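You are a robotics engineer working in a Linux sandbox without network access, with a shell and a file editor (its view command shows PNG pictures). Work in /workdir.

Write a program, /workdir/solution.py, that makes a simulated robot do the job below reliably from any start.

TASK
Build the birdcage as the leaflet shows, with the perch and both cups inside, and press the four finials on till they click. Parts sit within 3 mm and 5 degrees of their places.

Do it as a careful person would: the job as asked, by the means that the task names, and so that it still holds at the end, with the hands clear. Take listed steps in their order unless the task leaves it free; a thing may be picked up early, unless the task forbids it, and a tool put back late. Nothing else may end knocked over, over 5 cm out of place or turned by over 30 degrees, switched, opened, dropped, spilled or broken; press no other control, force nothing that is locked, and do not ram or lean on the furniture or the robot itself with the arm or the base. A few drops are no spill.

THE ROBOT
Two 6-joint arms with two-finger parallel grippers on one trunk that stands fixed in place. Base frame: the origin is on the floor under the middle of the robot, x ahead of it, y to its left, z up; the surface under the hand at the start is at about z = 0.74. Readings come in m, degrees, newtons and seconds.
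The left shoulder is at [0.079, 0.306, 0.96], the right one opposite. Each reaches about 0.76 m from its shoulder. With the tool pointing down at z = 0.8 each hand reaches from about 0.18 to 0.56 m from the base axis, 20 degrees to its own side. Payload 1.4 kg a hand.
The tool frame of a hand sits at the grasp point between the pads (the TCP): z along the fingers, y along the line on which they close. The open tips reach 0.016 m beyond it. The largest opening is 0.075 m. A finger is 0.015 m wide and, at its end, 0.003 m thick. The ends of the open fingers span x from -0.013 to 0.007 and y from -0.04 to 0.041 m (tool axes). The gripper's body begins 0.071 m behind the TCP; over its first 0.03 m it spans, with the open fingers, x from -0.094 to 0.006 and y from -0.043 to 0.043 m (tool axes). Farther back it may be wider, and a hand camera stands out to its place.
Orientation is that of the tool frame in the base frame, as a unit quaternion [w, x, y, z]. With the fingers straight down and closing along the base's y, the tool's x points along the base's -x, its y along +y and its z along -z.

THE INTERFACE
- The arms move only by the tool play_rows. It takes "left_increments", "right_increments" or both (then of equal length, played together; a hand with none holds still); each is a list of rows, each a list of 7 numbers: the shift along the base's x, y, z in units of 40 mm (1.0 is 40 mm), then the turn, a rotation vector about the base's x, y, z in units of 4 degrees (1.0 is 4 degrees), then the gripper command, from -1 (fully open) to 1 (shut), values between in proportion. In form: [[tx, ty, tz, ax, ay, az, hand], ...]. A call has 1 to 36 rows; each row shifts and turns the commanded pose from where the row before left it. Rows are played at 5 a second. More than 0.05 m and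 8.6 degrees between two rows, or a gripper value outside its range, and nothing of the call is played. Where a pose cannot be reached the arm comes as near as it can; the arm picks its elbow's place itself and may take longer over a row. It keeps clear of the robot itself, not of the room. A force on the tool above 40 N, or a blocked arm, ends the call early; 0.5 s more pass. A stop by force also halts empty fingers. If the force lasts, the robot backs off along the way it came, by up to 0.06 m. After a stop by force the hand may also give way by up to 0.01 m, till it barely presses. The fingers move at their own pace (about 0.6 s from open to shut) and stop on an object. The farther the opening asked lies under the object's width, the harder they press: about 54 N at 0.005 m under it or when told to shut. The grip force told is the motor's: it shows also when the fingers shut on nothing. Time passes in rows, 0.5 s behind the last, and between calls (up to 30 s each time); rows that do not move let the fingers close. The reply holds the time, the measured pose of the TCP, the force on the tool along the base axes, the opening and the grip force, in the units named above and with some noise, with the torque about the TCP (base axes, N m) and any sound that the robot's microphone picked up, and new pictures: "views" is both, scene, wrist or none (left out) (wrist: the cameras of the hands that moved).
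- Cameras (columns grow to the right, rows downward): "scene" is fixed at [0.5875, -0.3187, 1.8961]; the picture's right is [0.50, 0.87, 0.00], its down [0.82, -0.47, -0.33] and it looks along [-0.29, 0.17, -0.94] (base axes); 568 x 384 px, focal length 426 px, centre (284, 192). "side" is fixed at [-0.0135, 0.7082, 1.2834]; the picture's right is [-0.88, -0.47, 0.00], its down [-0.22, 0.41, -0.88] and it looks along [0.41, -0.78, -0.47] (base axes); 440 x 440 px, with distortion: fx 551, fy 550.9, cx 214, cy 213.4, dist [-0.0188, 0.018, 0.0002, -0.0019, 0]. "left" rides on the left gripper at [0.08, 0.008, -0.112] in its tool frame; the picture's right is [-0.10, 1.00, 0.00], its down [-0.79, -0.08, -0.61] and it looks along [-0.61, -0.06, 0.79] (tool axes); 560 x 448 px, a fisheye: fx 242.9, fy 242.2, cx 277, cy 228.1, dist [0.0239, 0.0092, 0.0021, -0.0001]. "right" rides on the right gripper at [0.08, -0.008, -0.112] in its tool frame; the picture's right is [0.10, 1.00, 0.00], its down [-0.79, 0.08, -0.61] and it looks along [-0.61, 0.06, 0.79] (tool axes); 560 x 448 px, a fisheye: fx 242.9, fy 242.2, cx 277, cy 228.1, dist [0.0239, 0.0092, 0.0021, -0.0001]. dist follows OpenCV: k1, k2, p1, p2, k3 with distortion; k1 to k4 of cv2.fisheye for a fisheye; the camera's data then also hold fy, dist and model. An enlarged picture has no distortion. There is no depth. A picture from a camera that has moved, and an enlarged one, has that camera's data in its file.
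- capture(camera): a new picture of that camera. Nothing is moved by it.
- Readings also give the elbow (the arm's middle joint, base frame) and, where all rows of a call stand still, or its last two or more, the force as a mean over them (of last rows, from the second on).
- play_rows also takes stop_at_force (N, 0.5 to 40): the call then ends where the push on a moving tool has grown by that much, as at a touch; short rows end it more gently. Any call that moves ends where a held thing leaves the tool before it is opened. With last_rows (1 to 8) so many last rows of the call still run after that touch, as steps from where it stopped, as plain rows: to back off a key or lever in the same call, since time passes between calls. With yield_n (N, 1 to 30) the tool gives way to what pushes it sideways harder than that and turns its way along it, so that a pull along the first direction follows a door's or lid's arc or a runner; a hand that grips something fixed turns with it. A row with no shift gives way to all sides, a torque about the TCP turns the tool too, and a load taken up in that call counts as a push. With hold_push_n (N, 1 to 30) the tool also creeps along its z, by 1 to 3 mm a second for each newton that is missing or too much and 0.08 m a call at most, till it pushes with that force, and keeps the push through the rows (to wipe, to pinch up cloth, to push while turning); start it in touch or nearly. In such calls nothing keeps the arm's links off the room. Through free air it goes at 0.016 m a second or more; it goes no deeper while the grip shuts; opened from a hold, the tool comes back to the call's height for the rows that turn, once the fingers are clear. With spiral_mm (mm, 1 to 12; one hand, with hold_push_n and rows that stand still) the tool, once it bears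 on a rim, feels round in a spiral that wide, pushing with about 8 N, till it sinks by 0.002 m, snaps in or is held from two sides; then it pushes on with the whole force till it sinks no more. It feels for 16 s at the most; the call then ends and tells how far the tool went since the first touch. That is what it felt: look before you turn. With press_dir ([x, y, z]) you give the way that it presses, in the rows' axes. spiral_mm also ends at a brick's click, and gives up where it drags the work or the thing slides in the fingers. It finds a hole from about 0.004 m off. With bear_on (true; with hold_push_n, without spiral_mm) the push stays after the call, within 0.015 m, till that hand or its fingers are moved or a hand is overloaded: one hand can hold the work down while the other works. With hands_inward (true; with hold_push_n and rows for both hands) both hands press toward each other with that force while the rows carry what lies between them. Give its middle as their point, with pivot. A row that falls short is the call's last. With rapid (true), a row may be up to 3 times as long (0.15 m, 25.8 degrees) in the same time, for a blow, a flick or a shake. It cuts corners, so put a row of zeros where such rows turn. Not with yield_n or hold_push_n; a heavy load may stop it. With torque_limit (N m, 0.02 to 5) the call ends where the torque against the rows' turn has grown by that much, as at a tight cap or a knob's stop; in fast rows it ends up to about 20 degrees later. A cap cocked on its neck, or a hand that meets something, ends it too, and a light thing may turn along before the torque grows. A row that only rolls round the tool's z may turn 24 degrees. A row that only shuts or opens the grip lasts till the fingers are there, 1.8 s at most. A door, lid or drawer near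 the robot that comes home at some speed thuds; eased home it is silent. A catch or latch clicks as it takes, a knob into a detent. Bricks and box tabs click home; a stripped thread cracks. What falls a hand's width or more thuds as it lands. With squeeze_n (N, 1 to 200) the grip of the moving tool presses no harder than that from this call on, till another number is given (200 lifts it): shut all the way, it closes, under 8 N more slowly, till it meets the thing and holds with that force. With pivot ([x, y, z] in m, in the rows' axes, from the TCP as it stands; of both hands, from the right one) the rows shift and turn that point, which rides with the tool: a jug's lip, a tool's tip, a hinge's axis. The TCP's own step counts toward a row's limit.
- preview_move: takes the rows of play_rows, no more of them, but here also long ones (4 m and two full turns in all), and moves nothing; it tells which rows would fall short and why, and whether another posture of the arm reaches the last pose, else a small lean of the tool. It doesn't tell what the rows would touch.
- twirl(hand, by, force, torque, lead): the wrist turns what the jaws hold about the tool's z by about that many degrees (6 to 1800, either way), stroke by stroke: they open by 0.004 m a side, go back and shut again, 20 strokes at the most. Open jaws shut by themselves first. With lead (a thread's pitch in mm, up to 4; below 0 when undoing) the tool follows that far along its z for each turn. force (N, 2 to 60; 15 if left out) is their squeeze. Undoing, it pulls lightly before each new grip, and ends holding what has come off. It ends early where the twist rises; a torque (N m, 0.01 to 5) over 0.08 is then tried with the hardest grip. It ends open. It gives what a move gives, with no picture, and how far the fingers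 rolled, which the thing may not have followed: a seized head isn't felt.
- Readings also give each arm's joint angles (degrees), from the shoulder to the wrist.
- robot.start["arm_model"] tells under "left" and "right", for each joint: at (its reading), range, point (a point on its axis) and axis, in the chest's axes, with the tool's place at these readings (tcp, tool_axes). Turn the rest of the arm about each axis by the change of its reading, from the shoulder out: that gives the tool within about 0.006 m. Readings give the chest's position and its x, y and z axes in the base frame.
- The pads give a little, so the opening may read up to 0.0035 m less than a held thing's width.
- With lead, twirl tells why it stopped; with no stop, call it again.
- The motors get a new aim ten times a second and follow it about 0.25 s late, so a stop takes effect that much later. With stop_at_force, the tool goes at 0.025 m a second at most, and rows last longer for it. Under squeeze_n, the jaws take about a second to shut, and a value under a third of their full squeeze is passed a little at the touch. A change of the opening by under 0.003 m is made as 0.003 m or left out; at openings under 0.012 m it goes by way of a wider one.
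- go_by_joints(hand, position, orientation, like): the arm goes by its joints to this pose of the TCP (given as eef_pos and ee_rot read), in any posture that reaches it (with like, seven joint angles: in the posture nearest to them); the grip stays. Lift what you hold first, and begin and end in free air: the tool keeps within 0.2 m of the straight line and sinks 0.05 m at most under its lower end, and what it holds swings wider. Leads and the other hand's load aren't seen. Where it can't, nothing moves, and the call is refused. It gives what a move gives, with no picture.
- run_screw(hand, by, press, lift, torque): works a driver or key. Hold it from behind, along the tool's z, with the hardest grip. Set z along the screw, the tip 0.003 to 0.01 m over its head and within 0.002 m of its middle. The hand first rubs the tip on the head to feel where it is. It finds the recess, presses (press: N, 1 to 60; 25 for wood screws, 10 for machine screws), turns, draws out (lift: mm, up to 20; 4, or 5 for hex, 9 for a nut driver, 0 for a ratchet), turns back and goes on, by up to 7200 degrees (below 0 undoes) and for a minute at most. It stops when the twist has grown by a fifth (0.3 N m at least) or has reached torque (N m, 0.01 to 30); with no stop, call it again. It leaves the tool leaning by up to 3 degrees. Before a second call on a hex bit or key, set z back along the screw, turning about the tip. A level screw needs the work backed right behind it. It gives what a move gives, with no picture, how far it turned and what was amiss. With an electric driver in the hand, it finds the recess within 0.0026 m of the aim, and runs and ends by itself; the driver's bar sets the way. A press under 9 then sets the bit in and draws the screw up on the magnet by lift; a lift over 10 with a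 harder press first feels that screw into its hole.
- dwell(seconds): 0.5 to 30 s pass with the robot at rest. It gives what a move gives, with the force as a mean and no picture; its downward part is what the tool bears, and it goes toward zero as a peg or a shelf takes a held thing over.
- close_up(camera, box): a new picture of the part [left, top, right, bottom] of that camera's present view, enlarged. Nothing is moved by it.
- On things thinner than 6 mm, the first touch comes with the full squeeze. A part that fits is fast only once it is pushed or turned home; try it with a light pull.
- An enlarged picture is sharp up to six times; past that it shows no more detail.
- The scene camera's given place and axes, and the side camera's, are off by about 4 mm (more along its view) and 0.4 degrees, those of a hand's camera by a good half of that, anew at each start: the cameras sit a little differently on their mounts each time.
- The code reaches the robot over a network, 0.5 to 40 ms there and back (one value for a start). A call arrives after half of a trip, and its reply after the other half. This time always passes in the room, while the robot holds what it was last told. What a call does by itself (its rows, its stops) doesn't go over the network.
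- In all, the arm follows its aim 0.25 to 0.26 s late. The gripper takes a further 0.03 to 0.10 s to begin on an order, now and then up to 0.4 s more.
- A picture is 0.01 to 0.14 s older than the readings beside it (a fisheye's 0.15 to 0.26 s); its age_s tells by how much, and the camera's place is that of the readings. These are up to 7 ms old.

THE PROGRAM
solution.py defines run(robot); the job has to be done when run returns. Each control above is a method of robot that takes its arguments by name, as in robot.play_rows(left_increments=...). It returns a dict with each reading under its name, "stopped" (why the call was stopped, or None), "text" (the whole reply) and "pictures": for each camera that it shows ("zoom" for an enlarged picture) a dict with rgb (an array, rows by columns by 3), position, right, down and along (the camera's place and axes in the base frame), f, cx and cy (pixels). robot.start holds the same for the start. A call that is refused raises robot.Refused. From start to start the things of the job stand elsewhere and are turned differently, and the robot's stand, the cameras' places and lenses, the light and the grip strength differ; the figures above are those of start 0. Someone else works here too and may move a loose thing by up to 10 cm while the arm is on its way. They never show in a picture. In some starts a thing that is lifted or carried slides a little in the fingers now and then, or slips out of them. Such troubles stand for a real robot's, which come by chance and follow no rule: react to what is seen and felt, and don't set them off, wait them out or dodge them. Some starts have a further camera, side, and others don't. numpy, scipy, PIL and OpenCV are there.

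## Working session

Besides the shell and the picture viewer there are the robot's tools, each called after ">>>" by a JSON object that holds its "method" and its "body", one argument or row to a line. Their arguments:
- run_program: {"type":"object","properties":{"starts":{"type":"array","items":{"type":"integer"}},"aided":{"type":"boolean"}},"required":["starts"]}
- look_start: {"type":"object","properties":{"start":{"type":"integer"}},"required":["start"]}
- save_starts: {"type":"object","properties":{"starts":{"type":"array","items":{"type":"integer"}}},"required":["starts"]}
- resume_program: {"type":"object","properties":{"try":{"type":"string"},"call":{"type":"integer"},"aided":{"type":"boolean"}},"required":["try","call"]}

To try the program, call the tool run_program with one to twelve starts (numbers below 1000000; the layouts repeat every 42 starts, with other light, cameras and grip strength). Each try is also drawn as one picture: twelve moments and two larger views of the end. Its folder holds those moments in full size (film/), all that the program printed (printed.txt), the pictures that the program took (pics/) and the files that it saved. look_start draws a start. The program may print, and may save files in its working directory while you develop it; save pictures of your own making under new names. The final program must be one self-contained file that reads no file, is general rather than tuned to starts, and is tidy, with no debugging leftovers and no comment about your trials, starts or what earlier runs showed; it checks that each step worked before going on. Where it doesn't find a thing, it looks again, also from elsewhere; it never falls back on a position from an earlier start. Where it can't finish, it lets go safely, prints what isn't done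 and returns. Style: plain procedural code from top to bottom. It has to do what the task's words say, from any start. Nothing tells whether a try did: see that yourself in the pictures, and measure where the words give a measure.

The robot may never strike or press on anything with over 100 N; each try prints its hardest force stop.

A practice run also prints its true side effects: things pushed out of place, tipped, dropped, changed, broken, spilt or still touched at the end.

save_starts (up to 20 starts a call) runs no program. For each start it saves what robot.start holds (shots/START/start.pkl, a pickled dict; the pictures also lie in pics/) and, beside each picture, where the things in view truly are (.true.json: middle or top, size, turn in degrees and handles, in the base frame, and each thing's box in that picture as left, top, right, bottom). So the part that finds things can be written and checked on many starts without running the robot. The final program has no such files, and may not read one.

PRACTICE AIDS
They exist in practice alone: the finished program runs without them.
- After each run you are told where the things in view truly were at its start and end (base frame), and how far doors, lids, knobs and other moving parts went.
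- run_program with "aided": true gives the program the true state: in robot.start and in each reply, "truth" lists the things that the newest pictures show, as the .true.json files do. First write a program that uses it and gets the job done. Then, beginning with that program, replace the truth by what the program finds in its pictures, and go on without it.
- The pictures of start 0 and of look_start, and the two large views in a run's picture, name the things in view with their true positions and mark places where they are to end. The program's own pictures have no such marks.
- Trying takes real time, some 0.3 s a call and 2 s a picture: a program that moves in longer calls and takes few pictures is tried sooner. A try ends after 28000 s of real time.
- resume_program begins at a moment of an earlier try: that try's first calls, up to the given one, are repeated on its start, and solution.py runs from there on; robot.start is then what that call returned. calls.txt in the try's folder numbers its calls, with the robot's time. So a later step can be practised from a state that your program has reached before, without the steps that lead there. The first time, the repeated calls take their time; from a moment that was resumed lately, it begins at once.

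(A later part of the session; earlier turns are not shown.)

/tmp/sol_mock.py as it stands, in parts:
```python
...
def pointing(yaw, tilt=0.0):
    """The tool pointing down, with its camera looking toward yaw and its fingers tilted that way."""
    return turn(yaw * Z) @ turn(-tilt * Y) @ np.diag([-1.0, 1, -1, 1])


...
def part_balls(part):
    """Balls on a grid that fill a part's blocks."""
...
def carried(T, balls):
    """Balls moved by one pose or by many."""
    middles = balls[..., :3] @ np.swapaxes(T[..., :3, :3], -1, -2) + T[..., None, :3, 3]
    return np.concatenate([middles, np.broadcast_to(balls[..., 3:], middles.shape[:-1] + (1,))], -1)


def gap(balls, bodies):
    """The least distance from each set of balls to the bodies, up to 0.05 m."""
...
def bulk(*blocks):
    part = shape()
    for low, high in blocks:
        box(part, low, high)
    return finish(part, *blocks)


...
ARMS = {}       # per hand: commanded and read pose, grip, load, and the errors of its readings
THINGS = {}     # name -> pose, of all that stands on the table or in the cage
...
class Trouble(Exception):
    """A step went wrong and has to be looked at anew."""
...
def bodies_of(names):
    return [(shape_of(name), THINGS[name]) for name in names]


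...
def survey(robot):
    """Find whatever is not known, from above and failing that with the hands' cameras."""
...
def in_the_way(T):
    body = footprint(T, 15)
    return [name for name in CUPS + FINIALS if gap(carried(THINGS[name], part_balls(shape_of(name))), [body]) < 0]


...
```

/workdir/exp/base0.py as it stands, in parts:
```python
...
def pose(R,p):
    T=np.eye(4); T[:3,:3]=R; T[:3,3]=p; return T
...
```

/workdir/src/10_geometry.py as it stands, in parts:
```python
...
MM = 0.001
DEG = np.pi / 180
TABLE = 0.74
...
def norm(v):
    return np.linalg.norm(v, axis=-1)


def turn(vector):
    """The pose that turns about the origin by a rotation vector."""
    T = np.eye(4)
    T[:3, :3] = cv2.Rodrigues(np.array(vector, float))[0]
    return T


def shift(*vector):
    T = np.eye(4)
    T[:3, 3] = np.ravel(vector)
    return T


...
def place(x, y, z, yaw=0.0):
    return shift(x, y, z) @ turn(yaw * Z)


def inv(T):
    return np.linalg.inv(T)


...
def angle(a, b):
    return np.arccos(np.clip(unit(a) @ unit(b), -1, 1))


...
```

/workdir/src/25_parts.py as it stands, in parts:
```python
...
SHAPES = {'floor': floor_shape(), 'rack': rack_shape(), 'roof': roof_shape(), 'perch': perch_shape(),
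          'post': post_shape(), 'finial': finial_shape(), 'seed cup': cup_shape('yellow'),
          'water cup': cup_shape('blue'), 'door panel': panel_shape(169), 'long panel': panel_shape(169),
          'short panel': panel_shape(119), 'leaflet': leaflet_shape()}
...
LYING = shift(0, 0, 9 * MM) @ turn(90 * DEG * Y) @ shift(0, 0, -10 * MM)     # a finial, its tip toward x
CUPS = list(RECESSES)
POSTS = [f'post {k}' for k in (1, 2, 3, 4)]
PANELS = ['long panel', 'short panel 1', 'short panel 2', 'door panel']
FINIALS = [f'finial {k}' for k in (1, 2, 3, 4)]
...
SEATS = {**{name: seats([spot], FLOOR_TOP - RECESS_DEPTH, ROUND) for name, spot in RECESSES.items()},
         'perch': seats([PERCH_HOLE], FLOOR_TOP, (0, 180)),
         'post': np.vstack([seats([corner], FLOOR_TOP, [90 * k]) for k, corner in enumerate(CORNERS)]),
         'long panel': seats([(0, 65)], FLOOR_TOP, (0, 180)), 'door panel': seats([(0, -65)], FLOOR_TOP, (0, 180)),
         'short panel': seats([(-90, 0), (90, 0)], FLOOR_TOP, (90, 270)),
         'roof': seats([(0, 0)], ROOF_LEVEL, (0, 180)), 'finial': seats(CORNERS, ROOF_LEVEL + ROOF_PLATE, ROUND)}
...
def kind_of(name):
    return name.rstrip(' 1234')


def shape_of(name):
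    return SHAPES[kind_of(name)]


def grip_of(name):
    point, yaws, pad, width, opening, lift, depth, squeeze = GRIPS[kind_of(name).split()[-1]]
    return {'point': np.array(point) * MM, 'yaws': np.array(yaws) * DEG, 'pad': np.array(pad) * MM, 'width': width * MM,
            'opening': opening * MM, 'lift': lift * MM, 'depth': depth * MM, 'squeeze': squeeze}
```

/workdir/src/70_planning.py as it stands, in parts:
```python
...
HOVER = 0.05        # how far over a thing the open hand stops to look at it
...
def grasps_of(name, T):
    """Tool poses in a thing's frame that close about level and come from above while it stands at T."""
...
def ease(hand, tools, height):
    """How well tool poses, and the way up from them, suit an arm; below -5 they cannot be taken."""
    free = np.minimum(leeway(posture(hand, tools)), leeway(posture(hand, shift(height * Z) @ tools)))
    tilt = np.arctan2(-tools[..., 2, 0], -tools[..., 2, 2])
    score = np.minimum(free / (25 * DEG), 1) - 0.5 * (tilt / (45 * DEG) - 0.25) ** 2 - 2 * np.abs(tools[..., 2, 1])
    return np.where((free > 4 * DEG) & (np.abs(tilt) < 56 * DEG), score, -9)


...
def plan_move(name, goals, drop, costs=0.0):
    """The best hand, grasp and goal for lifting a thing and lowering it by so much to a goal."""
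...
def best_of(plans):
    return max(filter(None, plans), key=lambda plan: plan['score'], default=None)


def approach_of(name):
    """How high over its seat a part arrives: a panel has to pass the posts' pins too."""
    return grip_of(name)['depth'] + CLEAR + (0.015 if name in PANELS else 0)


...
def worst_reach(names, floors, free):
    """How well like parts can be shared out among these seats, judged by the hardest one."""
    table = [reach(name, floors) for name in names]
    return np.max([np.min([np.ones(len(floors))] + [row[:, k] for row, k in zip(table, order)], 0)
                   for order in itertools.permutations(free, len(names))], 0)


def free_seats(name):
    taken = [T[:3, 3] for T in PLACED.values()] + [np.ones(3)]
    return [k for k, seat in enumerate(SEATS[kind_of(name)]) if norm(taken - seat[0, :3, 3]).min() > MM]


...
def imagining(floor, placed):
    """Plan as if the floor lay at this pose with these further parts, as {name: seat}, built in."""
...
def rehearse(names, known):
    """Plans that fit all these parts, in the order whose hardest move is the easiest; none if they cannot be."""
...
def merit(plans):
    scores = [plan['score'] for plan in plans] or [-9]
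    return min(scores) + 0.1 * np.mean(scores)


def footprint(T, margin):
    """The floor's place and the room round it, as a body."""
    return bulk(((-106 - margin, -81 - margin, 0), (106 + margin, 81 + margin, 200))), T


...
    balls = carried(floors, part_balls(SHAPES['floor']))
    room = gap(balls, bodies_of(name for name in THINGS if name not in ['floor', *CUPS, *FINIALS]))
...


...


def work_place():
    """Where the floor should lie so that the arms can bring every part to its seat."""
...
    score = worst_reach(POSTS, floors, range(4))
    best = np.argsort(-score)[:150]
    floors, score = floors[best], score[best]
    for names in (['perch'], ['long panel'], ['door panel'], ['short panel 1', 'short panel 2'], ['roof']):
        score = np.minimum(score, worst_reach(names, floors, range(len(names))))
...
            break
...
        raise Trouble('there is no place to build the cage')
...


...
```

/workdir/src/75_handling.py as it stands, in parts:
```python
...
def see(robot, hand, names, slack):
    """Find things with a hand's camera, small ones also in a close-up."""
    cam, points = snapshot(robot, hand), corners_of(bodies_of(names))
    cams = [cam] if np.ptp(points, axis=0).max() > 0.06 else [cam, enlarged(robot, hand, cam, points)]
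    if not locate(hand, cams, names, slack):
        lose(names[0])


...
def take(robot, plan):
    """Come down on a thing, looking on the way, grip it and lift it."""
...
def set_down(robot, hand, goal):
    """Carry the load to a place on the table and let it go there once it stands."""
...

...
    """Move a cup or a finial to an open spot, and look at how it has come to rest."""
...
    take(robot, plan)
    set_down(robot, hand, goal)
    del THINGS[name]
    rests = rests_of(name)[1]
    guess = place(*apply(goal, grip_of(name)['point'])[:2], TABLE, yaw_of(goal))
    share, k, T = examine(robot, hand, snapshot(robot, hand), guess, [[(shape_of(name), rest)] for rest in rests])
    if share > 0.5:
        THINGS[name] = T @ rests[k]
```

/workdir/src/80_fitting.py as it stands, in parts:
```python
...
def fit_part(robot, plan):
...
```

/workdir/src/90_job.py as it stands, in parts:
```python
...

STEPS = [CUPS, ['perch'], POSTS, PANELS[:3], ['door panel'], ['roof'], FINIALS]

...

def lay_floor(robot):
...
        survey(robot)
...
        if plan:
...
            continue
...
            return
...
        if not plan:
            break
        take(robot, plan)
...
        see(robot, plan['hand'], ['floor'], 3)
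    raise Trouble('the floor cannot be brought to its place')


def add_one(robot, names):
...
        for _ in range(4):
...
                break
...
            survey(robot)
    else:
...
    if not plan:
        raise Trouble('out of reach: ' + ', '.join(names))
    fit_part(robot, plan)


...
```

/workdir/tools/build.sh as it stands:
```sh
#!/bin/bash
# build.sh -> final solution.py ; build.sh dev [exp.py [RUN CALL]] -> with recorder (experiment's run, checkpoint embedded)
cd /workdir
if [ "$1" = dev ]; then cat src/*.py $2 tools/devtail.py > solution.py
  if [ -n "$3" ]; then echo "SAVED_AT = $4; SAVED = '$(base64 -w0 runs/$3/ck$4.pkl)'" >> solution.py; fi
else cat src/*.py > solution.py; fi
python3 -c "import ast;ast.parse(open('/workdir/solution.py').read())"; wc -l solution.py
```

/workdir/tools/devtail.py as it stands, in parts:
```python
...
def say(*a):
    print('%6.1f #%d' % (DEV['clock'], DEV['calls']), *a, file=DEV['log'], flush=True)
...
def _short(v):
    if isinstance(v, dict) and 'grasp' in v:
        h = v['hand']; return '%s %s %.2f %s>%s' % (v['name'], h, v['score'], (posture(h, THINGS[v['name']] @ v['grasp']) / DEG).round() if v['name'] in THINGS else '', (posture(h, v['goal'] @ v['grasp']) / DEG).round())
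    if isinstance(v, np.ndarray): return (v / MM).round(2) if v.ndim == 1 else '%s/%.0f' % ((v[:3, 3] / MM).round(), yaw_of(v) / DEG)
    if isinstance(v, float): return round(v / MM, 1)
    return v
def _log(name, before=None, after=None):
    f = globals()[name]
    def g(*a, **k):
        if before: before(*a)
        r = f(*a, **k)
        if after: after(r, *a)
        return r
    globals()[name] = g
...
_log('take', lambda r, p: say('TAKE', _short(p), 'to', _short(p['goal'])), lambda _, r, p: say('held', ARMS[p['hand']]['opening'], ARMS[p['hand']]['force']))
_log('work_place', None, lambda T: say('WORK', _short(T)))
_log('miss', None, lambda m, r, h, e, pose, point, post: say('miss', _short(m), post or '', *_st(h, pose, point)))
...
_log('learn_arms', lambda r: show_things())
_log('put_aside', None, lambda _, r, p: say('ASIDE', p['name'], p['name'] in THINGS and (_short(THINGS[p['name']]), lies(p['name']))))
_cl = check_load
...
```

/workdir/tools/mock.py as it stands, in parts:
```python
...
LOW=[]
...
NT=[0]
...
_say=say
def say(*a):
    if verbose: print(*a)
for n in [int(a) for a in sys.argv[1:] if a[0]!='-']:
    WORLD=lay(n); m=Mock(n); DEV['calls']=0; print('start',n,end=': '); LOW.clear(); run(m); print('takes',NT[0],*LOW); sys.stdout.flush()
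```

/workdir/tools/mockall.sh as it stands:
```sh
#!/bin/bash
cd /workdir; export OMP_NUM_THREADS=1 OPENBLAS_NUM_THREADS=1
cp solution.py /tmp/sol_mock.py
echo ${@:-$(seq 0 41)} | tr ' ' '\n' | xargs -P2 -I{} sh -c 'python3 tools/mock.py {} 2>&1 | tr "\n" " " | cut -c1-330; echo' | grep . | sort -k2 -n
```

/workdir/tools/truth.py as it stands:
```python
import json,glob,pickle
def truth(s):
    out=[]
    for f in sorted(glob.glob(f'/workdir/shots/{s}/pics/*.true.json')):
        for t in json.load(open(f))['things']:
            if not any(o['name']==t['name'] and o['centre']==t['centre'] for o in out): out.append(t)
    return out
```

```bash
cd /workdir; python3 - <<'E'
s=open('src/70_planning.py').read()
a=s.index('def footprint'); b=s.index('def free_seats')
tail=s[b:]
s=s[:a]+tail+'''

def footprint(T, margin):
    """The floor's place and the room round it, as a body."""
    return bulk(((-106 - margin, -81 - margin, 0), (106 + margin, 81 + margin, 200))), T


def floor_places():
    """Poses in front of the robot where the floor would be clear of all big things."""
    floors = np.array([place(x, y, TABLE, yaw * DEG) for x in np.arange(0.28, 0.43, 0.02)
                       for y in np.arange(-0.2, 0.15, 0.02) for yaw in range(0, 360, 15)])
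    balls = carried(floors, part_balls(SHAPES['floor']))
    room = gap(balls, bodies_of(name for name in THINGS if name not in ['floor', *CUPS, *FINIALS]))
    return floors[(room > 0.018) & (balls[..., 0].min(1) > 0.215)]


def rehearse_cage(floor):
    """The merit of the hardest step of building the cage on a floor that lies at this pose."""
    placed, merits = {}, []
    for step in (['perch'], POSTS, PANELS[:3], ['door panel'], ['roof']):
        with imagining(floor, placed):
            plans = rehearse(step, {})
        placed.update({plan['name']: inv(floor) @ plan['goal'] for plan in plans})
        merits.append(merit(plans))
    return min(merits)


def work_place():
    """Where the floor should lie so that the arms can bring every part to its seat."""
    floors = floor_places()
    score = worst_reach(POSTS, floors, range(4))
    best = np.argsort(-score)[:150]
    floors, score = floors[best], score[best]
    for names in (['perch'], ['long panel'], ['door panel'], ['short panel 1', 'short panel 2'], ['roof']):
        score = np.minimum(score, worst_reach(names, floors, range(len(names))))
    waiting = floors @ shift(0, 0, 0)
    waiting[:, :3, 3] -= 0.25 * Y
    score = np.minimum(score, [handiness(FINIALS[0], T[None], floor)[0] for T, floor in zip(waiting, floors)])
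    score += [0.1 * np.clip((plan_move('floor', [T], 0.03) or {'score': 0})['score'] / 3, 0, 1) for T in floors]
    rehearsed = []
    for k in np.argsort(-score)[:10]:
        rehearsed.append((rehearse_cage(floors[k]), k))
        if max(rehearsed)[0] > 3.7 - 0.15 * len(rehearsed):
            break
    if max(rehearsed)[0] < -5:
        raise Trouble('there is no place to build the cage')
    return floors[max(rehearsed)[1]]


def plan_floor(goal):
    """Bring the floor to its place, or as near to it as one grasp allows."""
    floors = floor_places()
    floors = floors[gap(carried(floors, part_balls(SHAPES['floor'])), bodies_of(CUPS + FINIALS)) > 0.012]
    costs = 1.5 + 4 * norm(floors[:, :3, 3] - goal[:3, 3]) + 0.7 * norm(floors[:, :3, 0] - goal[:3, 0])
    return plan_move('floor', [goal, *floors], 0.03, np.r_[0, costs])


def handiness(name, spots, floor):
    """How well a round part could be brought from each of these spots to the hardest of its seats."""
    grasps = np.array([[shift(grip_of(name)['point']) @ pointing(yaw * DEG, tilt * DEG) for yaw in range(0, 360, 30)]
                       for tilt in (0, 15, 30, 45)])
    result = []
    for hand in ARMS:
        taking = ease(hand, spots[:, None, None] @ grasps, HOVER).max(-1)
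        fitting = ease(hand, floor @ SEATS[kind_of(name)][:, :1, None] @ grasps, approach_of(name)).max(-1)
        result.append(np.minimum(taking[:, None], fitting).max(-1))
    return np.max(result, 0).min(-1)


def room_round(name, floor):
    """What a small part has to keep out of: a cup the floor's place, a finial also the cage's shadow."""
    return footprint(floor, 70 if name in FINIALS else 15)


def lies(name):
    return THINGS[name][2, 2] < 0.7


def awkward(name, floor):
    """Whether a cup or a finial has to be moved before it can be fitted."""
    T = THINGS[name]
    near = gap(carried(T, part_balls(shape_of(name))), [room_round(name, floor)]) < 0
    return lies(name) or near or handiness(name, T[None], floor)[0] < 0.2


def plan_aside(name, floor):
    """Stand a cup or a finial on an open, handy spot; a finial that is hard to stand up is first laid handier."""
    spots = np.array([place(x, y, TABLE) for x in np.arange(0.24, 0.56, 0.04) for y in np.arange(-0.6, 0.45, 0.04)])
    balls = carried(spots, np.array([[0, 0, 0, 0.03]]))
    room = gap(balls, bodies_of(other for other in THINGS if other != name))
    free = (room > 0.012) & (gap(balls, [room_round(name, floor)]) > 0)
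    spots, room = spots[free], room[free]
    cost = 0.5 * norm(spots[:, :3, 3] - THINGS[name][:3, 3]) + 8 * np.maximum(0.04 - room, 0)
    cost += np.minimum(2 * (0.7 - np.minimum(handiness(name, spots, floor), 0.7)), 2)
    spots = np.vstack(spots[:, None] @ [turn(yaw * DEG * Z) for yaw in range(0, 360, 30)])
    cost = np.repeat(cost, 12)
    leans = np.array([0, 10, 20] if lies(name) else [0]) * DEG
    rests = np.array([shift(0, 0, 9 * MM * np.sin(lean)) @ turn(lean * Y) for lean in leans])
    plan = plan_move(name, np.vstack(spots[:, None] @ rests), 0.03, np.ravel(cost[:, None] + 2 * leans))
    if not lies(name) or plan and plan['score'] > 1.5:
        return plan
    steep = [grasp for grasp in grasps_of(name, LYING) if grasp[2, 2] < -0.6]
    handy = np.max([ease(hand, (spots @ LYING)[:, None] @ steep, HOVER).max(-1) for hand in ARMS], 0)
    return best_of([plan, plan_move(name, spots @ LYING, 0.03, 0.8 + cost + 2 * (1 - np.maximum(handy, -1)))])
'''
s=s.replace("""    waiting = floors @ shift(0, 0, 0)
    waiting[:, :3, 3] -= 0.25 * Y
    score = np.minimum(score, [handiness(FINIALS[0], T[None], floor)[0] for T, floor in zip(waiting, floors)])
""","""    score = np.minimum(score, [handiness(FINIALS[0], shift(-0.25 * Y) @ T[None], T)[0] for T in floors])
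""")
open('src/70_planning.py','w').write(s)
s=open('src/90_job.py').read()
a=s.index('def lay_floor'); b=s.index('def run')
s=s[:a]+'''def lay_floor(robot):
    """Stand the small parts clear of a place that both arms reach well, and lay the floor there."""
    goal, moves = work_place(), dict.fromkeys(FINIALS + CUPS, 0)
    for _ in range(24):
        survey(robot)
        names = [name for name in moves if moves[name] < 4 and awkward(name, goal)]
        plan = next(filter(None, (plan_aside(name, goal) for name in names)), None)
        if plan:
            moves[plan['name']] += 1
            put_aside(robot, plan)
            continue
        if norm(THINGS['floor'][:3, 3] - goal[:3, 3]) < 0.012 and angle(THINGS['floor'][:3, 0], goal[:3, 0]) < 6 * DEG:
            return
        plan = plan_floor(goal)
        if not plan:
            break
        take(robot, plan)
        set_down(robot, plan['hand'], plan['goal'])
        see(robot, plan['hand'], ['floor'], 3)
    raise Trouble('the floor cannot be brought to its place')


def add_one(robot, names):
    """Fit the next of these parts."""
    if names[0] in CUPS + FINIALS:
        name = names[0]
        for _ in range(4):
            seats = THINGS['floor'] @ np.vstack(SEATS[kind_of(name)][free_seats(name)])
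            plan = None if lies(name) else plan_move(name, seats, approach_of(name))
            aside = None if plan else plan_aside(name, THINGS['floor'])
            if not aside:
                break
            put_aside(robot, aside)
            survey(robot)
    else:
        plan = next(iter(rehearse(names, {})), None)
    if not plan:
        raise Trouble('out of reach: ' + ', '.join(names))
    fit_part(robot, plan)


'''+s[b:]
s=s.replace("STEPS = [[*CUPS, 'perch'], POSTS","STEPS = [CUPS, ['perch'], POSTS")
open('src/90_job.py','w').write(s)
s=open('src/75_handling.py').read()
s=s.replace('''def put_aside(robot, name, floor):
    """Move a cup or a finial to an open spot, and look at how it has come to rest."""
    plan = plan_aside(name, floor)
    if not plan:
        raise Trouble(f'the {name} is out of reach')
    hand, goal = plan['hand'], plan['goal']
''','''def put_aside(robot, plan):
    """Move a cup or a finial to an open spot, and look at how it has come to rest."""
    name, hand, goal = plan['name'], plan['hand'], plan['goal']
''')
open('src/75_handling.py','w').write(s)
s=open('tools/devtail.py').read()
s=s.replace("say('WORK', _short(T), in_the_way(T))","say('WORK', _short(T))")
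s=s.replace("lambda _, r, n, f: say('ASIDE', n, n in THINGS and (_short(THINGS[n]), lies(n)))","lambda _, r, p: say('ASIDE', p['name'], p['name'] in THINGS and (_short(THINGS[p['name']]), lies(p['name'])))")
open('tools/devtail.py','w').write(s)
s=open('tools/mock.py').read()
s=s.replace("_say=say","""NT=[0]
_log('take',lambda r,p:NT.__setitem__(0,NT[0]+1))
_log('work_place',None,lambda T:LOW.append(_short(T)))
_say=say""")
s=s.replace("print('    ',*LOW) if LOW else 0","print('takes',NT[0],*LOW)")
open('tools/mock.py','w').write(s)
E
tools/build.sh dev; time python3 tools/mock.py -v 0 | grep -E 'TAKE|WORK|TROUB|clock|Error|takes' | cut -c1-200
```

```text
1819 solution.py
WORK [320. -60. 740.]/0
TAKE finial 1 right 2.66 [  7.  32. 129. -21.  -7.   8.]>[-13.  64.  67.  56.  29.  75.] to [ 520. -280.  743.]/90
TAKE finial 2 left 2.54 [-56.  39. 113.   2. -31.  47.]>[-56.  43. 114.  48.  16.  31.] to [240. 160. 743.]/90
TAKE finial 3 right 2.03 [ 1. 64. 66. 71.  1.  2.]>[ 14.  30. 141. -31. -32.  32.] to [ 440. -280.  743.]/-30
TAKE finial 4 left 2.05 [-47.  48.  97.  48. -16. -51.]>[-69.  59.  79.  -7. -16.  14.] to [ 240. -280.  743.]/-90
TAKE floor right 4.00 [ 36.  34. 109.  29.  -6.  40.]>[ 41.  30. 117.  27.   8. -49.] to [320. -60. 740.]/0
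TAKE seed cup right 4.00 [  2.  19. 138.  19.   9. -63.]>[ 45.  22. 127.  21.  -0.   0.] to [270. -88. 756.]/60
TAKE water cup right 4.00 [ -9.  32. 115.  24.   6. -34.]>[ 34.  35. 105.  30.  -3.  19.] to [370. -88. 756.]/105
TAKE perch left 4.00 [ -1.   6. 138.  37.  10. -91.]>[-52.  41.  85.  48.   8. -51.] to [320. -42. 764.]/0
TAKE post 1 left 3.79 [  1.  17. 111.  53. -25.  91.]>[-72.  40.  76.  57.  24. -71.] to [ 230. -125.  764.]/0
TAKE post 2 left 3.49 [ -7.  19. 109.  56.  35. -99.]>[-46.  49.  62.  42. -23.  38.] to [ 410. -125.  764.]/90
TAKE post 3 left 3.96 [ -5.  19. 108.  33.   2.  -5.]>[-38.  38.  78.  51. -16.  50.] to [410.   5. 764.]/180
TAKE post 4 left 4.00 [ 3. 28. 95. 48. -1.  3.]>[-59.  19. 107.  49.   9. -58.] to [230.   5. 764.]/-90
TAKE long panel left 3.57 [-34.  12. 126.   7.  21. -27.]>[-58.  16. 115.  25.  33. -51.] to [320.   5. 764.]/0
TAKE short panel 1 left 3.82 [-25.  12. 122.  18.  12. -22.]>[-61.  16. 113.  25. -14.  25.] to [230. -60. 764.]/-90
TAKE short panel 2 left 3.36 [-19.   2. 142.  -7.  14. -14.]>[-38.  34.  90.  24. -34.  42.] to [410. -60. 764.]/-90
TAKE door panel right 3.74 [ 51.  44.  72.  44. -23.  47.]>[ 40.  -0. 131.  25. -19.  36.] to [ 320. -125.  764.]/0
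TAKE roof right 3.95 [-36.  36.  96.  35. -15.  49.]>[43.  8. 99. 53.  1. -2.] to [320. -60. 894.]/0
TAKE finial 1 right 4.00 [  1.  54.  76.  51. -10.  91.]>[ 47.  -5. 121.  53.   2. -13.] to [ 230. -125.  902.]/-120
TAKE finial 2 right 3.99 [ 69.  58.  68.  40.   5. -21.]>[27. 23. 89. 54. -7. 26.] to [ 410. -125.  902.]/0
TAKE finial 3 right 3.99 [  2.  37. 107.  27.  13. -57.]>[ 61.  14. 100.  54.  10. -43.] to [230.   5. 902.]/15
TAKE finial 4 right 3.71 [ -0.   7. 156.  17.  20. -90.]>[ 40.  35.  72.  54.   7. -19.] to [410.   5. 902.]/-120
clock 666.0999999999976 calls 568 cpu 48
takes 21 [320. -60. 740.]/0
real	0m53.418s
user	0m48.882s
sys	0m0.544s
```

```bash
cd /workdir; (nice -n 19 tools/mockall.sh > /tmp/mockall.txt 2>&1 &)
```

```text
(no output)
```

>>> {"method": "run_program", "body": {
  "starts": [0,7,20]
}}

```text
start 0: the program ran to its end; ended at 129 s after 56 calls; force stops 0; side effects: none; picture: runs/013_start0/film.png
truly, at the start (base frame, m): cage floor middle [0.375, -0.081, 0.752], turned -94.0 degrees; grooved post middle [0.387, 0.321, 0.829], turned -90.0 degrees; grooved post middle [0.443, 0.321, 0.829], turned -90.0 degrees; grooved post middle [0.387, 0.269, 0.829], turned -90.0 degrees; grooved post middle [0.443, 0.269, 0.829], turned -90.0 degrees; perch middle [0.3, 0.285, 0.787], turned -90.0 degrees; seed cup middle [0.319, -0.301, 0.756], turned 80.0 degrees; water cup middle [0.399, -0.358, 0.756], turned 116.0 degrees; short panel middle [0.405, 0.209, 0.81], turned 0.0 degrees; short panel middle [0.405, 0.163, 0.81], turned 0.0 degrees; long plain panel middle [0.405, 0.117, 0.81], turned 0.0 degrees; door panel middle [0.405, 0.071, 0.81], turned 0.0 degrees; cage roof middle [0.396, -0.565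, 0.78], turned -132.0 degrees; finial middle [0.478, -0.261, 0.749], turned 177.0 degrees; finial middle [0.25, -0.095, 0.749], turned 70.0 degrees; finial middle [0.417, -0.287, 0.749], turned -1.0 degrees
truly, at the end (base frame, m): cage floor middle [0.375, -0.081, 0.752], turned -94.0 degrees; grooved post middle [0.387, 0.321, 0.829], turned -90.0 degrees; grooved post middle [0.443, 0.321, 0.829], turned -90.0 degrees; grooved post middle [0.387, 0.269, 0.829], turned -90.0 degrees; grooved post middle [0.443, 0.269, 0.829], turned -90.0 degrees; perch middle [0.3, 0.285, 0.787], turned -90.0 degrees; seed cup middle [0.319, -0.301, 0.756], turned 80.0 degrees; water cup middle [0.399, -0.358, 0.756], turned 116.0 degrees; short panel middle [0.405, 0.209, 0.81], turned 0.0 degrees; short panel middle [0.405, 0.163, 0.81], turned 0.0 degrees; long plain panel middle [0.405, 0.117, 0.81], turned 0.0 degrees; door panel middle [0.405, 0.071, 0.81], turned 0.0 degrees; cage roof middle [0.396, -0.565, 0.78], turned -132.0 degrees; finial middle [0.478, -0.261, 0.749], turned 177.0 degrees; finial middle [0.25, -0.095, 0.749], turned 70.0 degrees; finial middle [0.513, -0.349, 0.752], turned 121.0 degrees
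<run_path>.Trouble: the finial 2 is not where it was clock 128.8 calls 56 cpu 48

start 7: the program ran to its end; ended at 29 s after 19 calls; force stops 0; side effects: none; picture: runs/013_start7/film.png
truly, at the start (base frame, m): cage floor middle [0.396, -0.065, 0.752], turned -94.0 degrees; grooved post middle [0.387, 0.371, 0.829], turned -90.0 degrees; grooved post middle [0.443, 0.371, 0.829], turned -90.0 degrees; grooved post middle [0.387, 0.319, 0.829], turned -90.0 degrees; grooved post middle [0.443, 0.319, 0.829], turned -90.0 degrees; perch middle [0.3, 0.335, 0.787], turned -90.0 degrees; seed cup middle [0.258, 0.037, 0.756], turned 40.0 degrees; water cup middle [0.421, -0.288, 0.756], turned -167.0 degrees; short panel middle [0.405, 0.259, 0.81], turned 0.0 degrees; short panel middle [0.405, 0.213, 0.81], turned 0.0 degrees; long plain panel middle [0.405, 0.167, 0.81], turned 0.0 degrees; door panel middle [0.405, 0.121, 0.81], turned 0.0 degrees; cage roof middle [0.54, -0.484, 0.78], turned -66.0 degrees; finial middle [0.225, -0.289, 0.749], turned -140.0 degrees; finial middle [0.434, -0.223, 0.749], turned -85.0 degrees; finial middle [0.536, -0.055, 0.749], turned -148.0 degrees
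truly, at the end (base frame, m): cage floor middle [0.396, -0.065, 0.752], turned -94.0 degrees; grooved post middle [0.387, 0.371, 0.829], turned -90.0 degrees; grooved post middle [0.443, 0.371, 0.829], turned -90.0 degrees; grooved post middle [0.387, 0.319, 0.829], turned -90.0 degrees; grooved post middle [0.443, 0.319, 0.829], turned -90.0 degrees; perch middle [0.3, 0.335, 0.787], turned -90.0 degrees; seed cup middle [0.258, 0.037, 0.756], turned 40.0 degrees; water cup middle [0.421, -0.288, 0.756], turned -167.0 degrees; short panel middle [0.405, 0.259, 0.81], turned 0.0 degrees; short panel middle [0.405, 0.213, 0.81], turned 0.0 degrees; long plain panel middle [0.405, 0.167, 0.81], turned 0.0 degrees; door panel middle [0.405, 0.121, 0.81], turned 0.0 degrees; cage roof middle [0.54, -0.484, 0.78], turned -66.0 degrees; finial middle [0.225, -0.289, 0.749], turned -140.0 degrees; finial middle [0.434, -0.223, 0.749], turned -85.0 degrees; finial middle [0.536, -0.055, 0.749], turned -148.0 degrees
<run_path>.Trouble: nowhere to be seen: finial 3, finial 4 clock 7.1 calls 19 cpu 23

start 20: the program ran to its end; ended at 107 s after 32 calls; force stops 0; side effects: none; picture: runs/013_start20/film.png
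truly, at the start (base frame, m): cage floor middle [0.528, 0.013, 0.752], turned -177.0 degrees; grooved post middle [0.487, 0.421, 0.829], turned -90.0 degrees; grooved post middle [0.543, 0.421, 0.829], turned -90.0 degrees; grooved post middle [0.487, 0.369, 0.829], turned -90.0 degrees; grooved post middle [0.543, 0.369, 0.829], turned -90.0 degrees; perch middle [0.4, 0.385, 0.787], turned -90.0 degrees; seed cup middle [0.588, -0.133, 0.756], turned -20.0 degrees; water cup middle [0.513, -0.145, 0.756], turned -31.0 degrees; short panel middle [0.505, 0.309, 0.81], turned 0.0 degrees; short panel middle [0.505, 0.263, 0.81], turned 0.0 degrees; long plain panel middle [0.505, 0.217, 0.81], turned 0.0 degrees; door panel middle [0.505, 0.171, 0.81], turned 0.0 degrees; cage roof middle [0.432, -0.372, 0.78], turned 148.0 degrees; finial middle [0.294, 0.022, 0.749], turned 48.0 degrees; finial middle [0.388, -0.161, 0.749], turned 125.0 degrees; finial middle [0.262, -0.087, 0.749], turned 140.0 degrees
truly, at the end (base frame, m): cage floor middle [0.528, 0.013, 0.752], turned -177.0 degrees; grooved post middle [0.487, 0.421, 0.829], turned -90.0 degrees; grooved post middle [0.543, 0.421, 0.829], turned -90.0 degrees; grooved post middle [0.487, 0.369, 0.829], turned -90.0 degrees; grooved post middle [0.543, 0.369, 0.829], turned -90.0 degrees; perch middle [0.4, 0.385, 0.787], turned -90.0 degrees; seed cup middle [0.588, -0.133, 0.756], turned -20.0 degrees; water cup middle [0.513, -0.145, 0.756], turned -31.0 degrees; short panel middle [0.505, 0.309, 0.81], turned 0.0 degrees; short panel middle [0.505, 0.263, 0.81], turned 0.0 degrees; long plain panel middle [0.505, 0.217, 0.81], turned 0.0 degrees; door panel middle [0.505, 0.171, 0.81], turned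 0.0 degrees; cage roof middle [0.432, -0.372, 0.78], turned 148.0 degrees; finial middle [0.294, 0.022, 0.749], turned 48.0 degrees; finial middle [0.388, -0.161, 0.749], turned 125.0 degrees; finial middle [0.292, -0.172, 0.749], turned 134.0 degrees
<run_path>.Trouble: the finial 1 is not where it was clock 107.0 calls 32 cpu 57
```

```bash
cd /workdir; for s in 0 7 20; do echo == $s; grep -v '^ *File\|^    \|Traceback' runs/013_start$s/dev.txt | tail -n 22 | cut -c1-190; done; cat /tmp/mockall.txt
```

```text
== 0
 109.0 #43   fit 53 see_load<check_load ['finial'] x1 share 0.45 n 57 [ 0.2 -0.3 18.6] [0.3 0.2 0. ]
 109.0 #43 load [ 0.2 -0.2  0.6] [0.3 0.2 0. ]
 112.0 #45 LETGO finial 1 [-0.2 -0.1  0.4] [ 0.   0.  -0.1] [-4.4 -0.3  3.7]
 115.2 #49   fit 54 examine<put_aside ['finial'] x1 share 0.30 n 76 [ 0.1  1.  -2.2] [-0.  -0.  -0.3]
 115.2 #49   fit 55 examine<put_aside ['finial'] x1 share 0.08 n 92 [ 7.1 -0.6 -5.4] [ -0.    0.  -28.4]
 115.2 #49   fit 56 examine<put_aside ['finial'] x1 share 0.12 n 74 [13.4 -8.6 -1.8] [ 0.   0.  48.3]
 115.2 #49   fit 57 examine<put_aside ['finial'] x1 share 0.34 n 56 [-3.8  7.5  3.1] [ 0.   0.  -0.3]
 115.2 #49   fit 58 examine<put_aside ['finial'] x1 share 0.07 n 74 [ 1.6 -4.5 -3.5] [  0.   -0.  -38.5]
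 115.2 #49   fit 59 examine<put_aside ['finial'] x1 share 0.16 n 92 [ 2.  -7.1 -1.8] [-0.  -0.  34.1]
 115.2 #49   fit 60 examine<put_aside ['finial'] x1 share 0.51 n 90 [-4.5  8.9  1.4] [ 0.   0.  -1.3]
 115.2 #49 ASIDE finial 1 ('[ 519. -357.  740.]/-61', np.False_)
 115.2 #49 TAKE finial 2 left 3.87 [-68.  50.  83.  35.  -1.  23.]>[-42.  13. 147.  10.  -5.  49.] to [240. 160. 740.]/-90
 126.7 #53   fit 61 locate<see ['finial'] x2 share 0.37 n 148 [-0.4 -3.7 -0.5] [-0.1  0.  -0.4]
 126.7 #53   fit 62 locate<see ['finial'] x2 share 0.46 n 148 [ 1.9  1.6 -0.7] [ 0.1 -0.   0.2]
 126.7 #53   fit 63 locate<see ['finial'] x2 share 0.46 n 148 [1.8 2.7 0.7] [ 0.  -0.3 -0.7]
 128.8 #56   fit 64 locate<see ['finial'] x2 share 0.33 n 150 [ 0.6 -1.1  0.1] [ 0.   0.1 -0. ]
 128.8 #56   fit 65 locate<see ['finial'] x2 share 0.32 n 150 [ 0.6 -1.1  0.1] [ 0.   0.2 -0.1]
 128.8 #56   fit 66 locate<see ['finial'] x2 share 0.33 n 150 [ 0.6 -1.1  0.1] [ 0.1  0.1 -0. ]
 128.8 #56 TROUBLE the finial 2 is not where it was
<run_path>.Trouble: the finial 2 is not where it was

 128.8 #56 cpu 48.111666516
== 7
   7.1 #14   fit 48 examine<spot ['finial'] x1 share 0.00 n 0 [0. 0. 0.] [0. 0. 0.]
   7.1 #14   fit 49 examine<spot ['finial'] x1 share 0.14 n 32 [-10.5   1.8  -0.1] [ -0.    0.  -15.1]
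   7.1 #14   fit 50 examine<spot ['finial'] x1 share 0.00 n 0 [0. 0. 0.] [ 0. -0. -0.]
   7.1 #14   fit 51 examine<spot ['finial'] x1 share 0.00 n 0 [0. 0. 0.] [0. 0. 0.]
   7.1 #14   fit 52 examine<spot ['finial'] x1 share 0.13 n 45 [-6.1 -4.6  0.1] [-0.  -0.  -9.9]
   7.1 #14   fit 53 examine<spot ['finial'] x1 share 0.00 n 0 [0. 0. 0.] [-0.  0. -0.]
   7.1 #14   fit 54 examine<spot ['finial'] x1 share 0.00 n 0 [0. 0. 0.] [0. 0. 0.]
   7.1 #15   fit 55 examine<spot ['finial'] x1 share 0.06 n 42 [-0.6 -3.6 -0.1] [-0.   0.  -6.1]
   7.1 #15   fit 56 examine<spot ['finial'] x1 share 0.03 n 30 [-1.8 -1.9 -0. ] [ 0.  -0.  -0.8]
   7.1 #15   fit 57 examine<spot ['finial'] x1 share 0.05 n 35 [-3.4 -0.  -0.1] [-0.   0.  -3.1]
   7.1 #15   fit 58 examine<spot ['finial'] x1 share 0.05 n 48 [-5.7  0.9 -0.2] [ 0.   0.  -6.6]
   7.1 #15   fit 59 examine<spot ['finial'] x1 share 0.05 n 50 [-6.3  0.1 -0.1] [  0.    0.  -13.9]
   7.1 #15   fit 60 examine<spot ['finial'] x1 share 0.09 n 33 [-0.5  0.   0. ] [-0.   0.   2.6]
   7.1 #15   fit 61 examine<spot ['finial'] x1 share 0.04 n 37 [-0.6  1.7 -0. ] [ 0.   0.  -0.4]
   7.1 #16   fit 62 examine<spot ['seed cup'] x1 share 0.29 n 69 [-3.5  2.1 -0. ] [0.  0.  0.4]
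   7.1 #17   fit 63 examine<spot ['seed cup'] x1 share 0.45 n 65 [ 14.  -12.4  -1. ] [ 0.  0. -1.]
   7.1 #18   fit 64 examine<spot ['seed cup'] x1 share 0.30 n 68 [ 6.6  5.8 -0.1] [ 0.   0.  -0.1]
   7.1 #19   fit 65 examine<spot ['seed cup'] x1 share 0.19 n 125 [ 4.6  0.1 -0.2] [0. 0. 0.]
   7.1 #19 TROUBLE nowhere to be seen: finial 3, finial 4
<run_path>.Trouble: nowhere to be seen: finial 3, finial 4

   7.1 #19 cpu 22.73111589
== 20
   6.6 #13 water cup [ 0.5137 -0.1435  0.74  ] -0.5
   6.6 #13 finial 1 [ 0.273  -0.0939  0.749 ] 139.4
   6.6 #13 finial 2 [0.2868 0.0142 0.749 ] 48.0
   6.6 #13 finial 3 [ 0.3969 -0.1689  0.749 ] 125.7
   6.6 #13 finial 4 [ 0.3432 -0.1302  0.749 ] -167.0
   6.6 #13 seed cup [ 0.5883 -0.1314  0.74  ] -0.8
  32.2 #15   fit 42 locate<calibrate ['floor'] x1 share 0.65 n 590 [ -7.4  -1.1 -11.3] [0.3 3.4 0.6]
  36.9 #17   fit 43 locate<calibrate ['roof'] x1 share 0.91 n 380 [-2.6 -9.1  0.4] [-0.8  0.5 -0.4]
  42.5 #19   fit 44 locate<calibrate ['floor'] x1 share 0.84 n 550 [ 3.  -1.3  2.9] [ 0.2 -0.2 -0.1]
  52.5 #22   fit 45 locate<calibrate ['floor'] x1 share 0.81 n 612 [-3.3 -4.6 -3.8] [ 0.1  0.6 -2.5]
  56.1 #24   fit 46 locate<calibrate ['rack'] x1 share 0.65 n 2324 [-7.4  3.9 -7.4] [ 1.2  0.6 -0.2]
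  60.2 #26   fit 47 locate<calibrate ['rack'] x1 share 0.69 n 2514 [ 0.5  6.7 -5.1] [0.9 0.2 0.6]
  64.9 #28   fit 48 locate<calibrate ['floor'] x1 share 0.83 n 469 [-5.9 -4.6  0.8] [-0.7  0.3 -0.8]
  64.9 #28 WORK [320.  20. 740.]/0
  64.9 #28 TAKE finial 1 right 2.74 [ 46.  27. 127.  30.  12. -93.]>[ 25.  19. 140.  20.  11. -64.] to [ 280. -210.  749.]/90
 107.0 #32   fit 49 locate<see ['finial'] x2 share 0.03 n 214 [-1.6 -3.3 -0.3] [-0.   0.  -2.3]
 107.0 #32   fit 50 locate<see ['finial'] x2 share 0.03 n 214 [-1.7 -3.3 -0.4] [-0.1  0.  -2.4]
 107.0 #32   fit 51 locate<see ['finial'] x2 share 0.03 n 214 [-1.8 -3.2 -0.6] [-0.1  0.  -2.7]
 107.0 #32 TROUBLE the finial 1 is not where it was
<run_path>.Trouble: the finial 1 is not where it was

 107.0 #32 cpu 56.613572993000005
```

```bash
cd /workdir; cat tools/mont.py; cat tools/dev.py | head -60; grep -n 'fit 4[0-9]\|fit 5[0-3]\|TAKE\|held' runs/013_start0/dev.txt | cut -c1-170; python3 tools/mont.py /tmp/m.png 2 0.7 runs/013_start0/f00{49,50,51,60,62,64}.jpg; cat /tmp/mockall.txt
```

```text
import sys,cv2,numpy as np
def mont(files,cols,out,scale=1.0):
    ims=[cv2.imread(f) if isinstance(f,str) else f for f in files]
    ims=[cv2.resize(i,None,fx=scale,fy=scale,interpolation=cv2.INTER_AREA if scale<1 else cv2.INTER_CUBIC) for i in ims]
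    h=max(i.shape[0] for i in ims);w=max(i.shape[1] for i in ims)
    rows=(len(ims)+cols-1)//cols
    M=np.zeros((rows*h,cols*w,3),np.uint8)
    for k,i in enumerate(ims):
        M[k//cols*h:k//cols*h+i.shape[0],k%cols*w:k%cols*w+i.shape[1]]=i
    cv2.imwrite(out,M)
if __name__=="__main__":
    mont(sys.argv[4:],int(sys.argv[2]),sys.argv[1],float(sys.argv[3]))
import glob,sys,pickle,time,json,os
sys.path.insert(0,'/workdir/tools')
for f in sorted(glob.glob('/workdir/src/*.py')): exec(compile(open(f).read(),f,'exec'))
from mont import mont
from truth import truth
np.set_printoptions(precision=4,suppress=True,linewidth=200)
def draw(cam,bodies,others=(),scale=1,im=None,col=(255,0,255),meas=False):
    if im is None: im=cv2.resize(cam['rgb'][...,::-1].copy(),None,fx=scale,fy=scale,interpolation=cv2.INTER_CUBIC)
    e=expected_edges(cam,list(bodies),list(others)+cam.get('screens',[]),np.eye(6))
    if not len(e['pixels']): return im
    o,c=measure(cam,e,2)
    for p,oo,cc in zip(e['pixels'],o,c):
        k=col if not meas else ((0,255,0) if abs(oo)<.9 and cc>.4 else (0,0,255))
        x,y=((p+.5)*scale-.5).round().astype(int); im[max(y,0):y+1+(scale>1),max(x,0):x+1+(scale>1)]=k
    return im
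_IDX={}
def refit(run,n):
    """inputs of fit number n of a run: cams,bodies,twists,others,wide,result"""
    run='/workdir/runs/'+run
    if run not in _IDX:
        _IDX[run]=(pickle.load(open(run+'/fits.pkl','rb')),{int(cv2.imread(f)[::4,::4].sum()):f for f in glob.glob(run+'/pics/*.png')})
    F,I=_IDX[run]; c,*rest=F[n]
    return ([dict(x,rgb=cv2.imread(I[x['sum']])[...,::-1].copy(),maps={}) for x in c],*rest)
40:   6.8 #12   fit 40 examine<spot ['finial'] x1 share 0.33 n 42 [ 3.5 -0.9  0.3] [ 0.   0.  -0.1]
41:   6.8 #13   fit 41 examine<spot ['seed cup'] x1 share 0.89 n 145 [ -6.8   1.6 -11.1] [ 0.   0.  -0.9]
52:  32.0 #15   fit 42 locate<calibrate ['floor'] x1 share 0.86 n 534 [-13.6   6.5  -7.1] [ 0.5  4.4 -2.4]
53:  38.7 #17   fit 43 locate<calibrate ['roof'] x1 share 0.96 n 331 [-3.  -1.   7.2] [-0.6  0.6 -1.3]
54:  43.0 #19   fit 44 locate<calibrate ['floor'] x1 share 0.99 n 550 [-1.6  3.7  2.6] [ 0.3 -0.1  0.8]
55:  52.4 #22   fit 45 locate<calibrate ['floor'] x1 share 0.90 n 612 [ 3.9 -7.8 11. ] [-1.2 -4.  -0.4]
56:  56.7 #24   fit 46 locate<calibrate ['rack'] x1 share 0.82 n 2372 [-7.3 15.7 -9.1] [1.  1.9 0.3]
57:  61.1 #26   fit 47 locate<calibrate ['rack'] x1 share 0.78 n 2507 [-2.1 10.1 -8.5] [1.3 0.8 0.4]
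58:  66.7 #28   fit 48 locate<calibrate ['floor'] x1 share 0.93 n 517 [-2.8 -5.2  1.7] [-0.1  0.3 -0.6]
60:  66.7 #28 TAKE finial 1 right 1.82 [ 1. 66. 61. 76.  1.  5.]>[  5.  46. 103.   7. -43.  57.] to [ 520. -360.  743.]/-60
61:  95.8 #32   fit 49 locate<see ['finial'] x2 share 0.71 n 204 [-1.2 -0.2 -0.1] [-0.  -0.1 -0.2]
62:  97.8 #35   fit 50 locate<see ['finial'] x2 share 0.73 n 206 [ 0.4 -1.2 -0.1] [ 0. -0.  0.]
63: 104.8 #41 held 0.0168 [ 2.6  0.5 -1.6]
64: 109.0 #43   fit 51 see_load<check_load ['finial'] x1 share 0.45 n 57 [ 0.2 -0.2  0.6] [0.3 0.2 0. ]
65: 109.0 #43   fit 52 see_load<check_load ['finial'] x1 share 0.45 n 57 [ 0.2 -0.2  8.6] [0.3 0.2 0. ]
66: 109.0 #43   fit 53 see_load<check_load ['finial'] x1 share 0.45 n 57 [ 0.2 -0.3 18.6] [0.3 0.2 0. ]
77: 115.2 #49 TAKE finial 2 left 3.87 [-68.  50.  83.  35.  -1.  23.]>[-42.  13. 147.  10.  -5.  49.] to [240. 160. 740.]/-90
```

View /tmp/m.png

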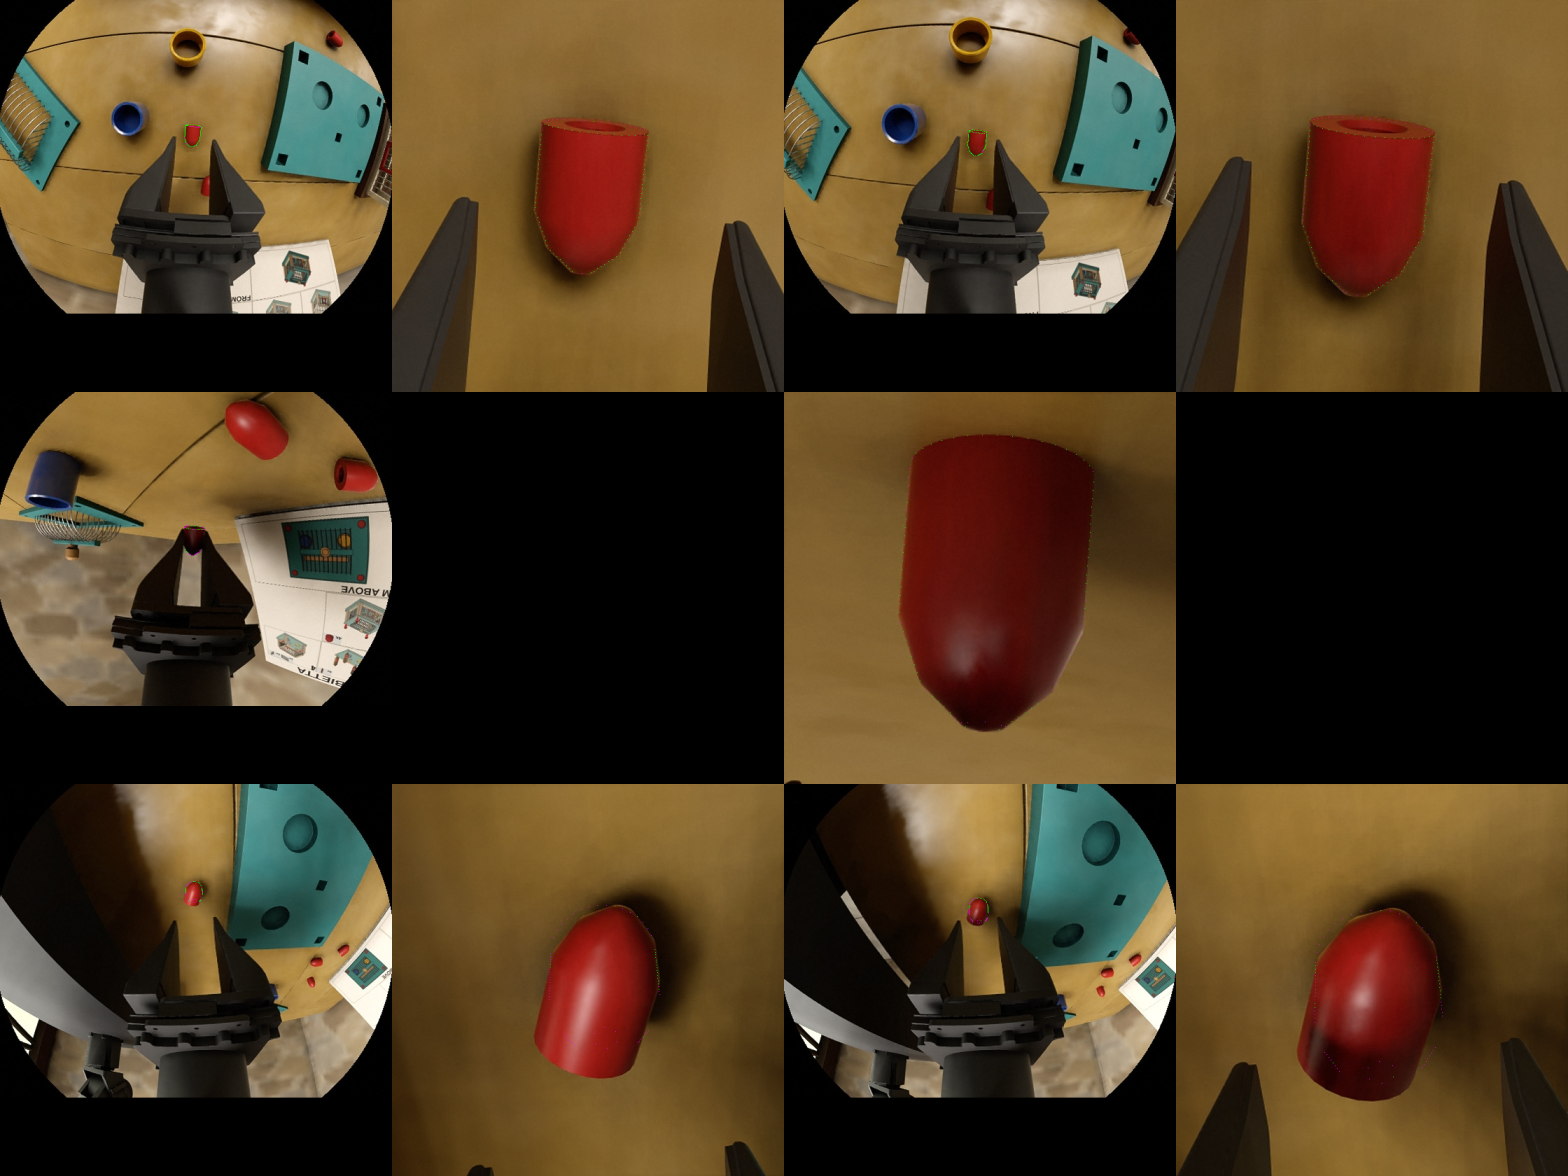

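```bash
cd /workdir; grep -c . runs/013_start7/dev.txt; awk '/examine/{k=$2" "$6; if($9>m[k]){m[k]=$9;n[k]=$4}} END{for(k in m)print k,m[k],n[k]}' runs/013_start7/dev.txt | sort -t'#' -k2 -n | tr '\n' ';'; ls runs/013_start7/pics runs/013_start20/pics | head -50 | tr '\n' ' '; python3 tools/mont.py /tmp/m.png 2 1 runs/013_start7/pics/*scene*.png runs/013_start20/f0049.jpg; cat /tmp/mockall.txt
```

```text
79
#4 ['floor'] 0.96 8;#5 ['roof'] 0.82 9;#6 ['leaflet'] 0.78 10;#7 ['rack'] 0.78 11;#8 ['water share 12;#9 ['finial'] 0.94 13;#10 ['finial'] 0.78 20;#11 ['finial'] 0.11 33;#12 ['finial'] 0.32 36;#13 ['finial']  ;#14 ['finial'] 0.14 49;#15 ['finial'] 0.09 60;#16 ['seed share 62;#17 ['seed share 63;#18 ['seed share 64;#19 ['seed share 65;runs/013_start20/pics: 000_left.json 000_left.png 000_right.json 000_right.png 000_scene.json 000_scene.png 000_side.json 000_side.png 004_scene.json 004_scene.png 005_zoom.json 005_zoom.png 006_zoom.json 006_zoom.png 008_zoom.json 008_zoom.png 009_zoom.json 009_zoom.png 010_zoom.json 010_zoom.png 012_zoom.json 012_zoom.png 013_zoom.json 013_zoom.png 014_zoom.json 014_zoom.png 015_zoom.json 015_zoom.png 016_zoom.json 016_zoom.png 019_right.json 019_right.png 022_right.json 022_right.png 025_right.json 025_right.png 029_left.json 029_left.png 032_left.json 032_left.png 034_left.json 034_left.png 037_left.json 037_left.png 042_right.json 042_right.png 043_zoom.json 043_zoom.png  
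```

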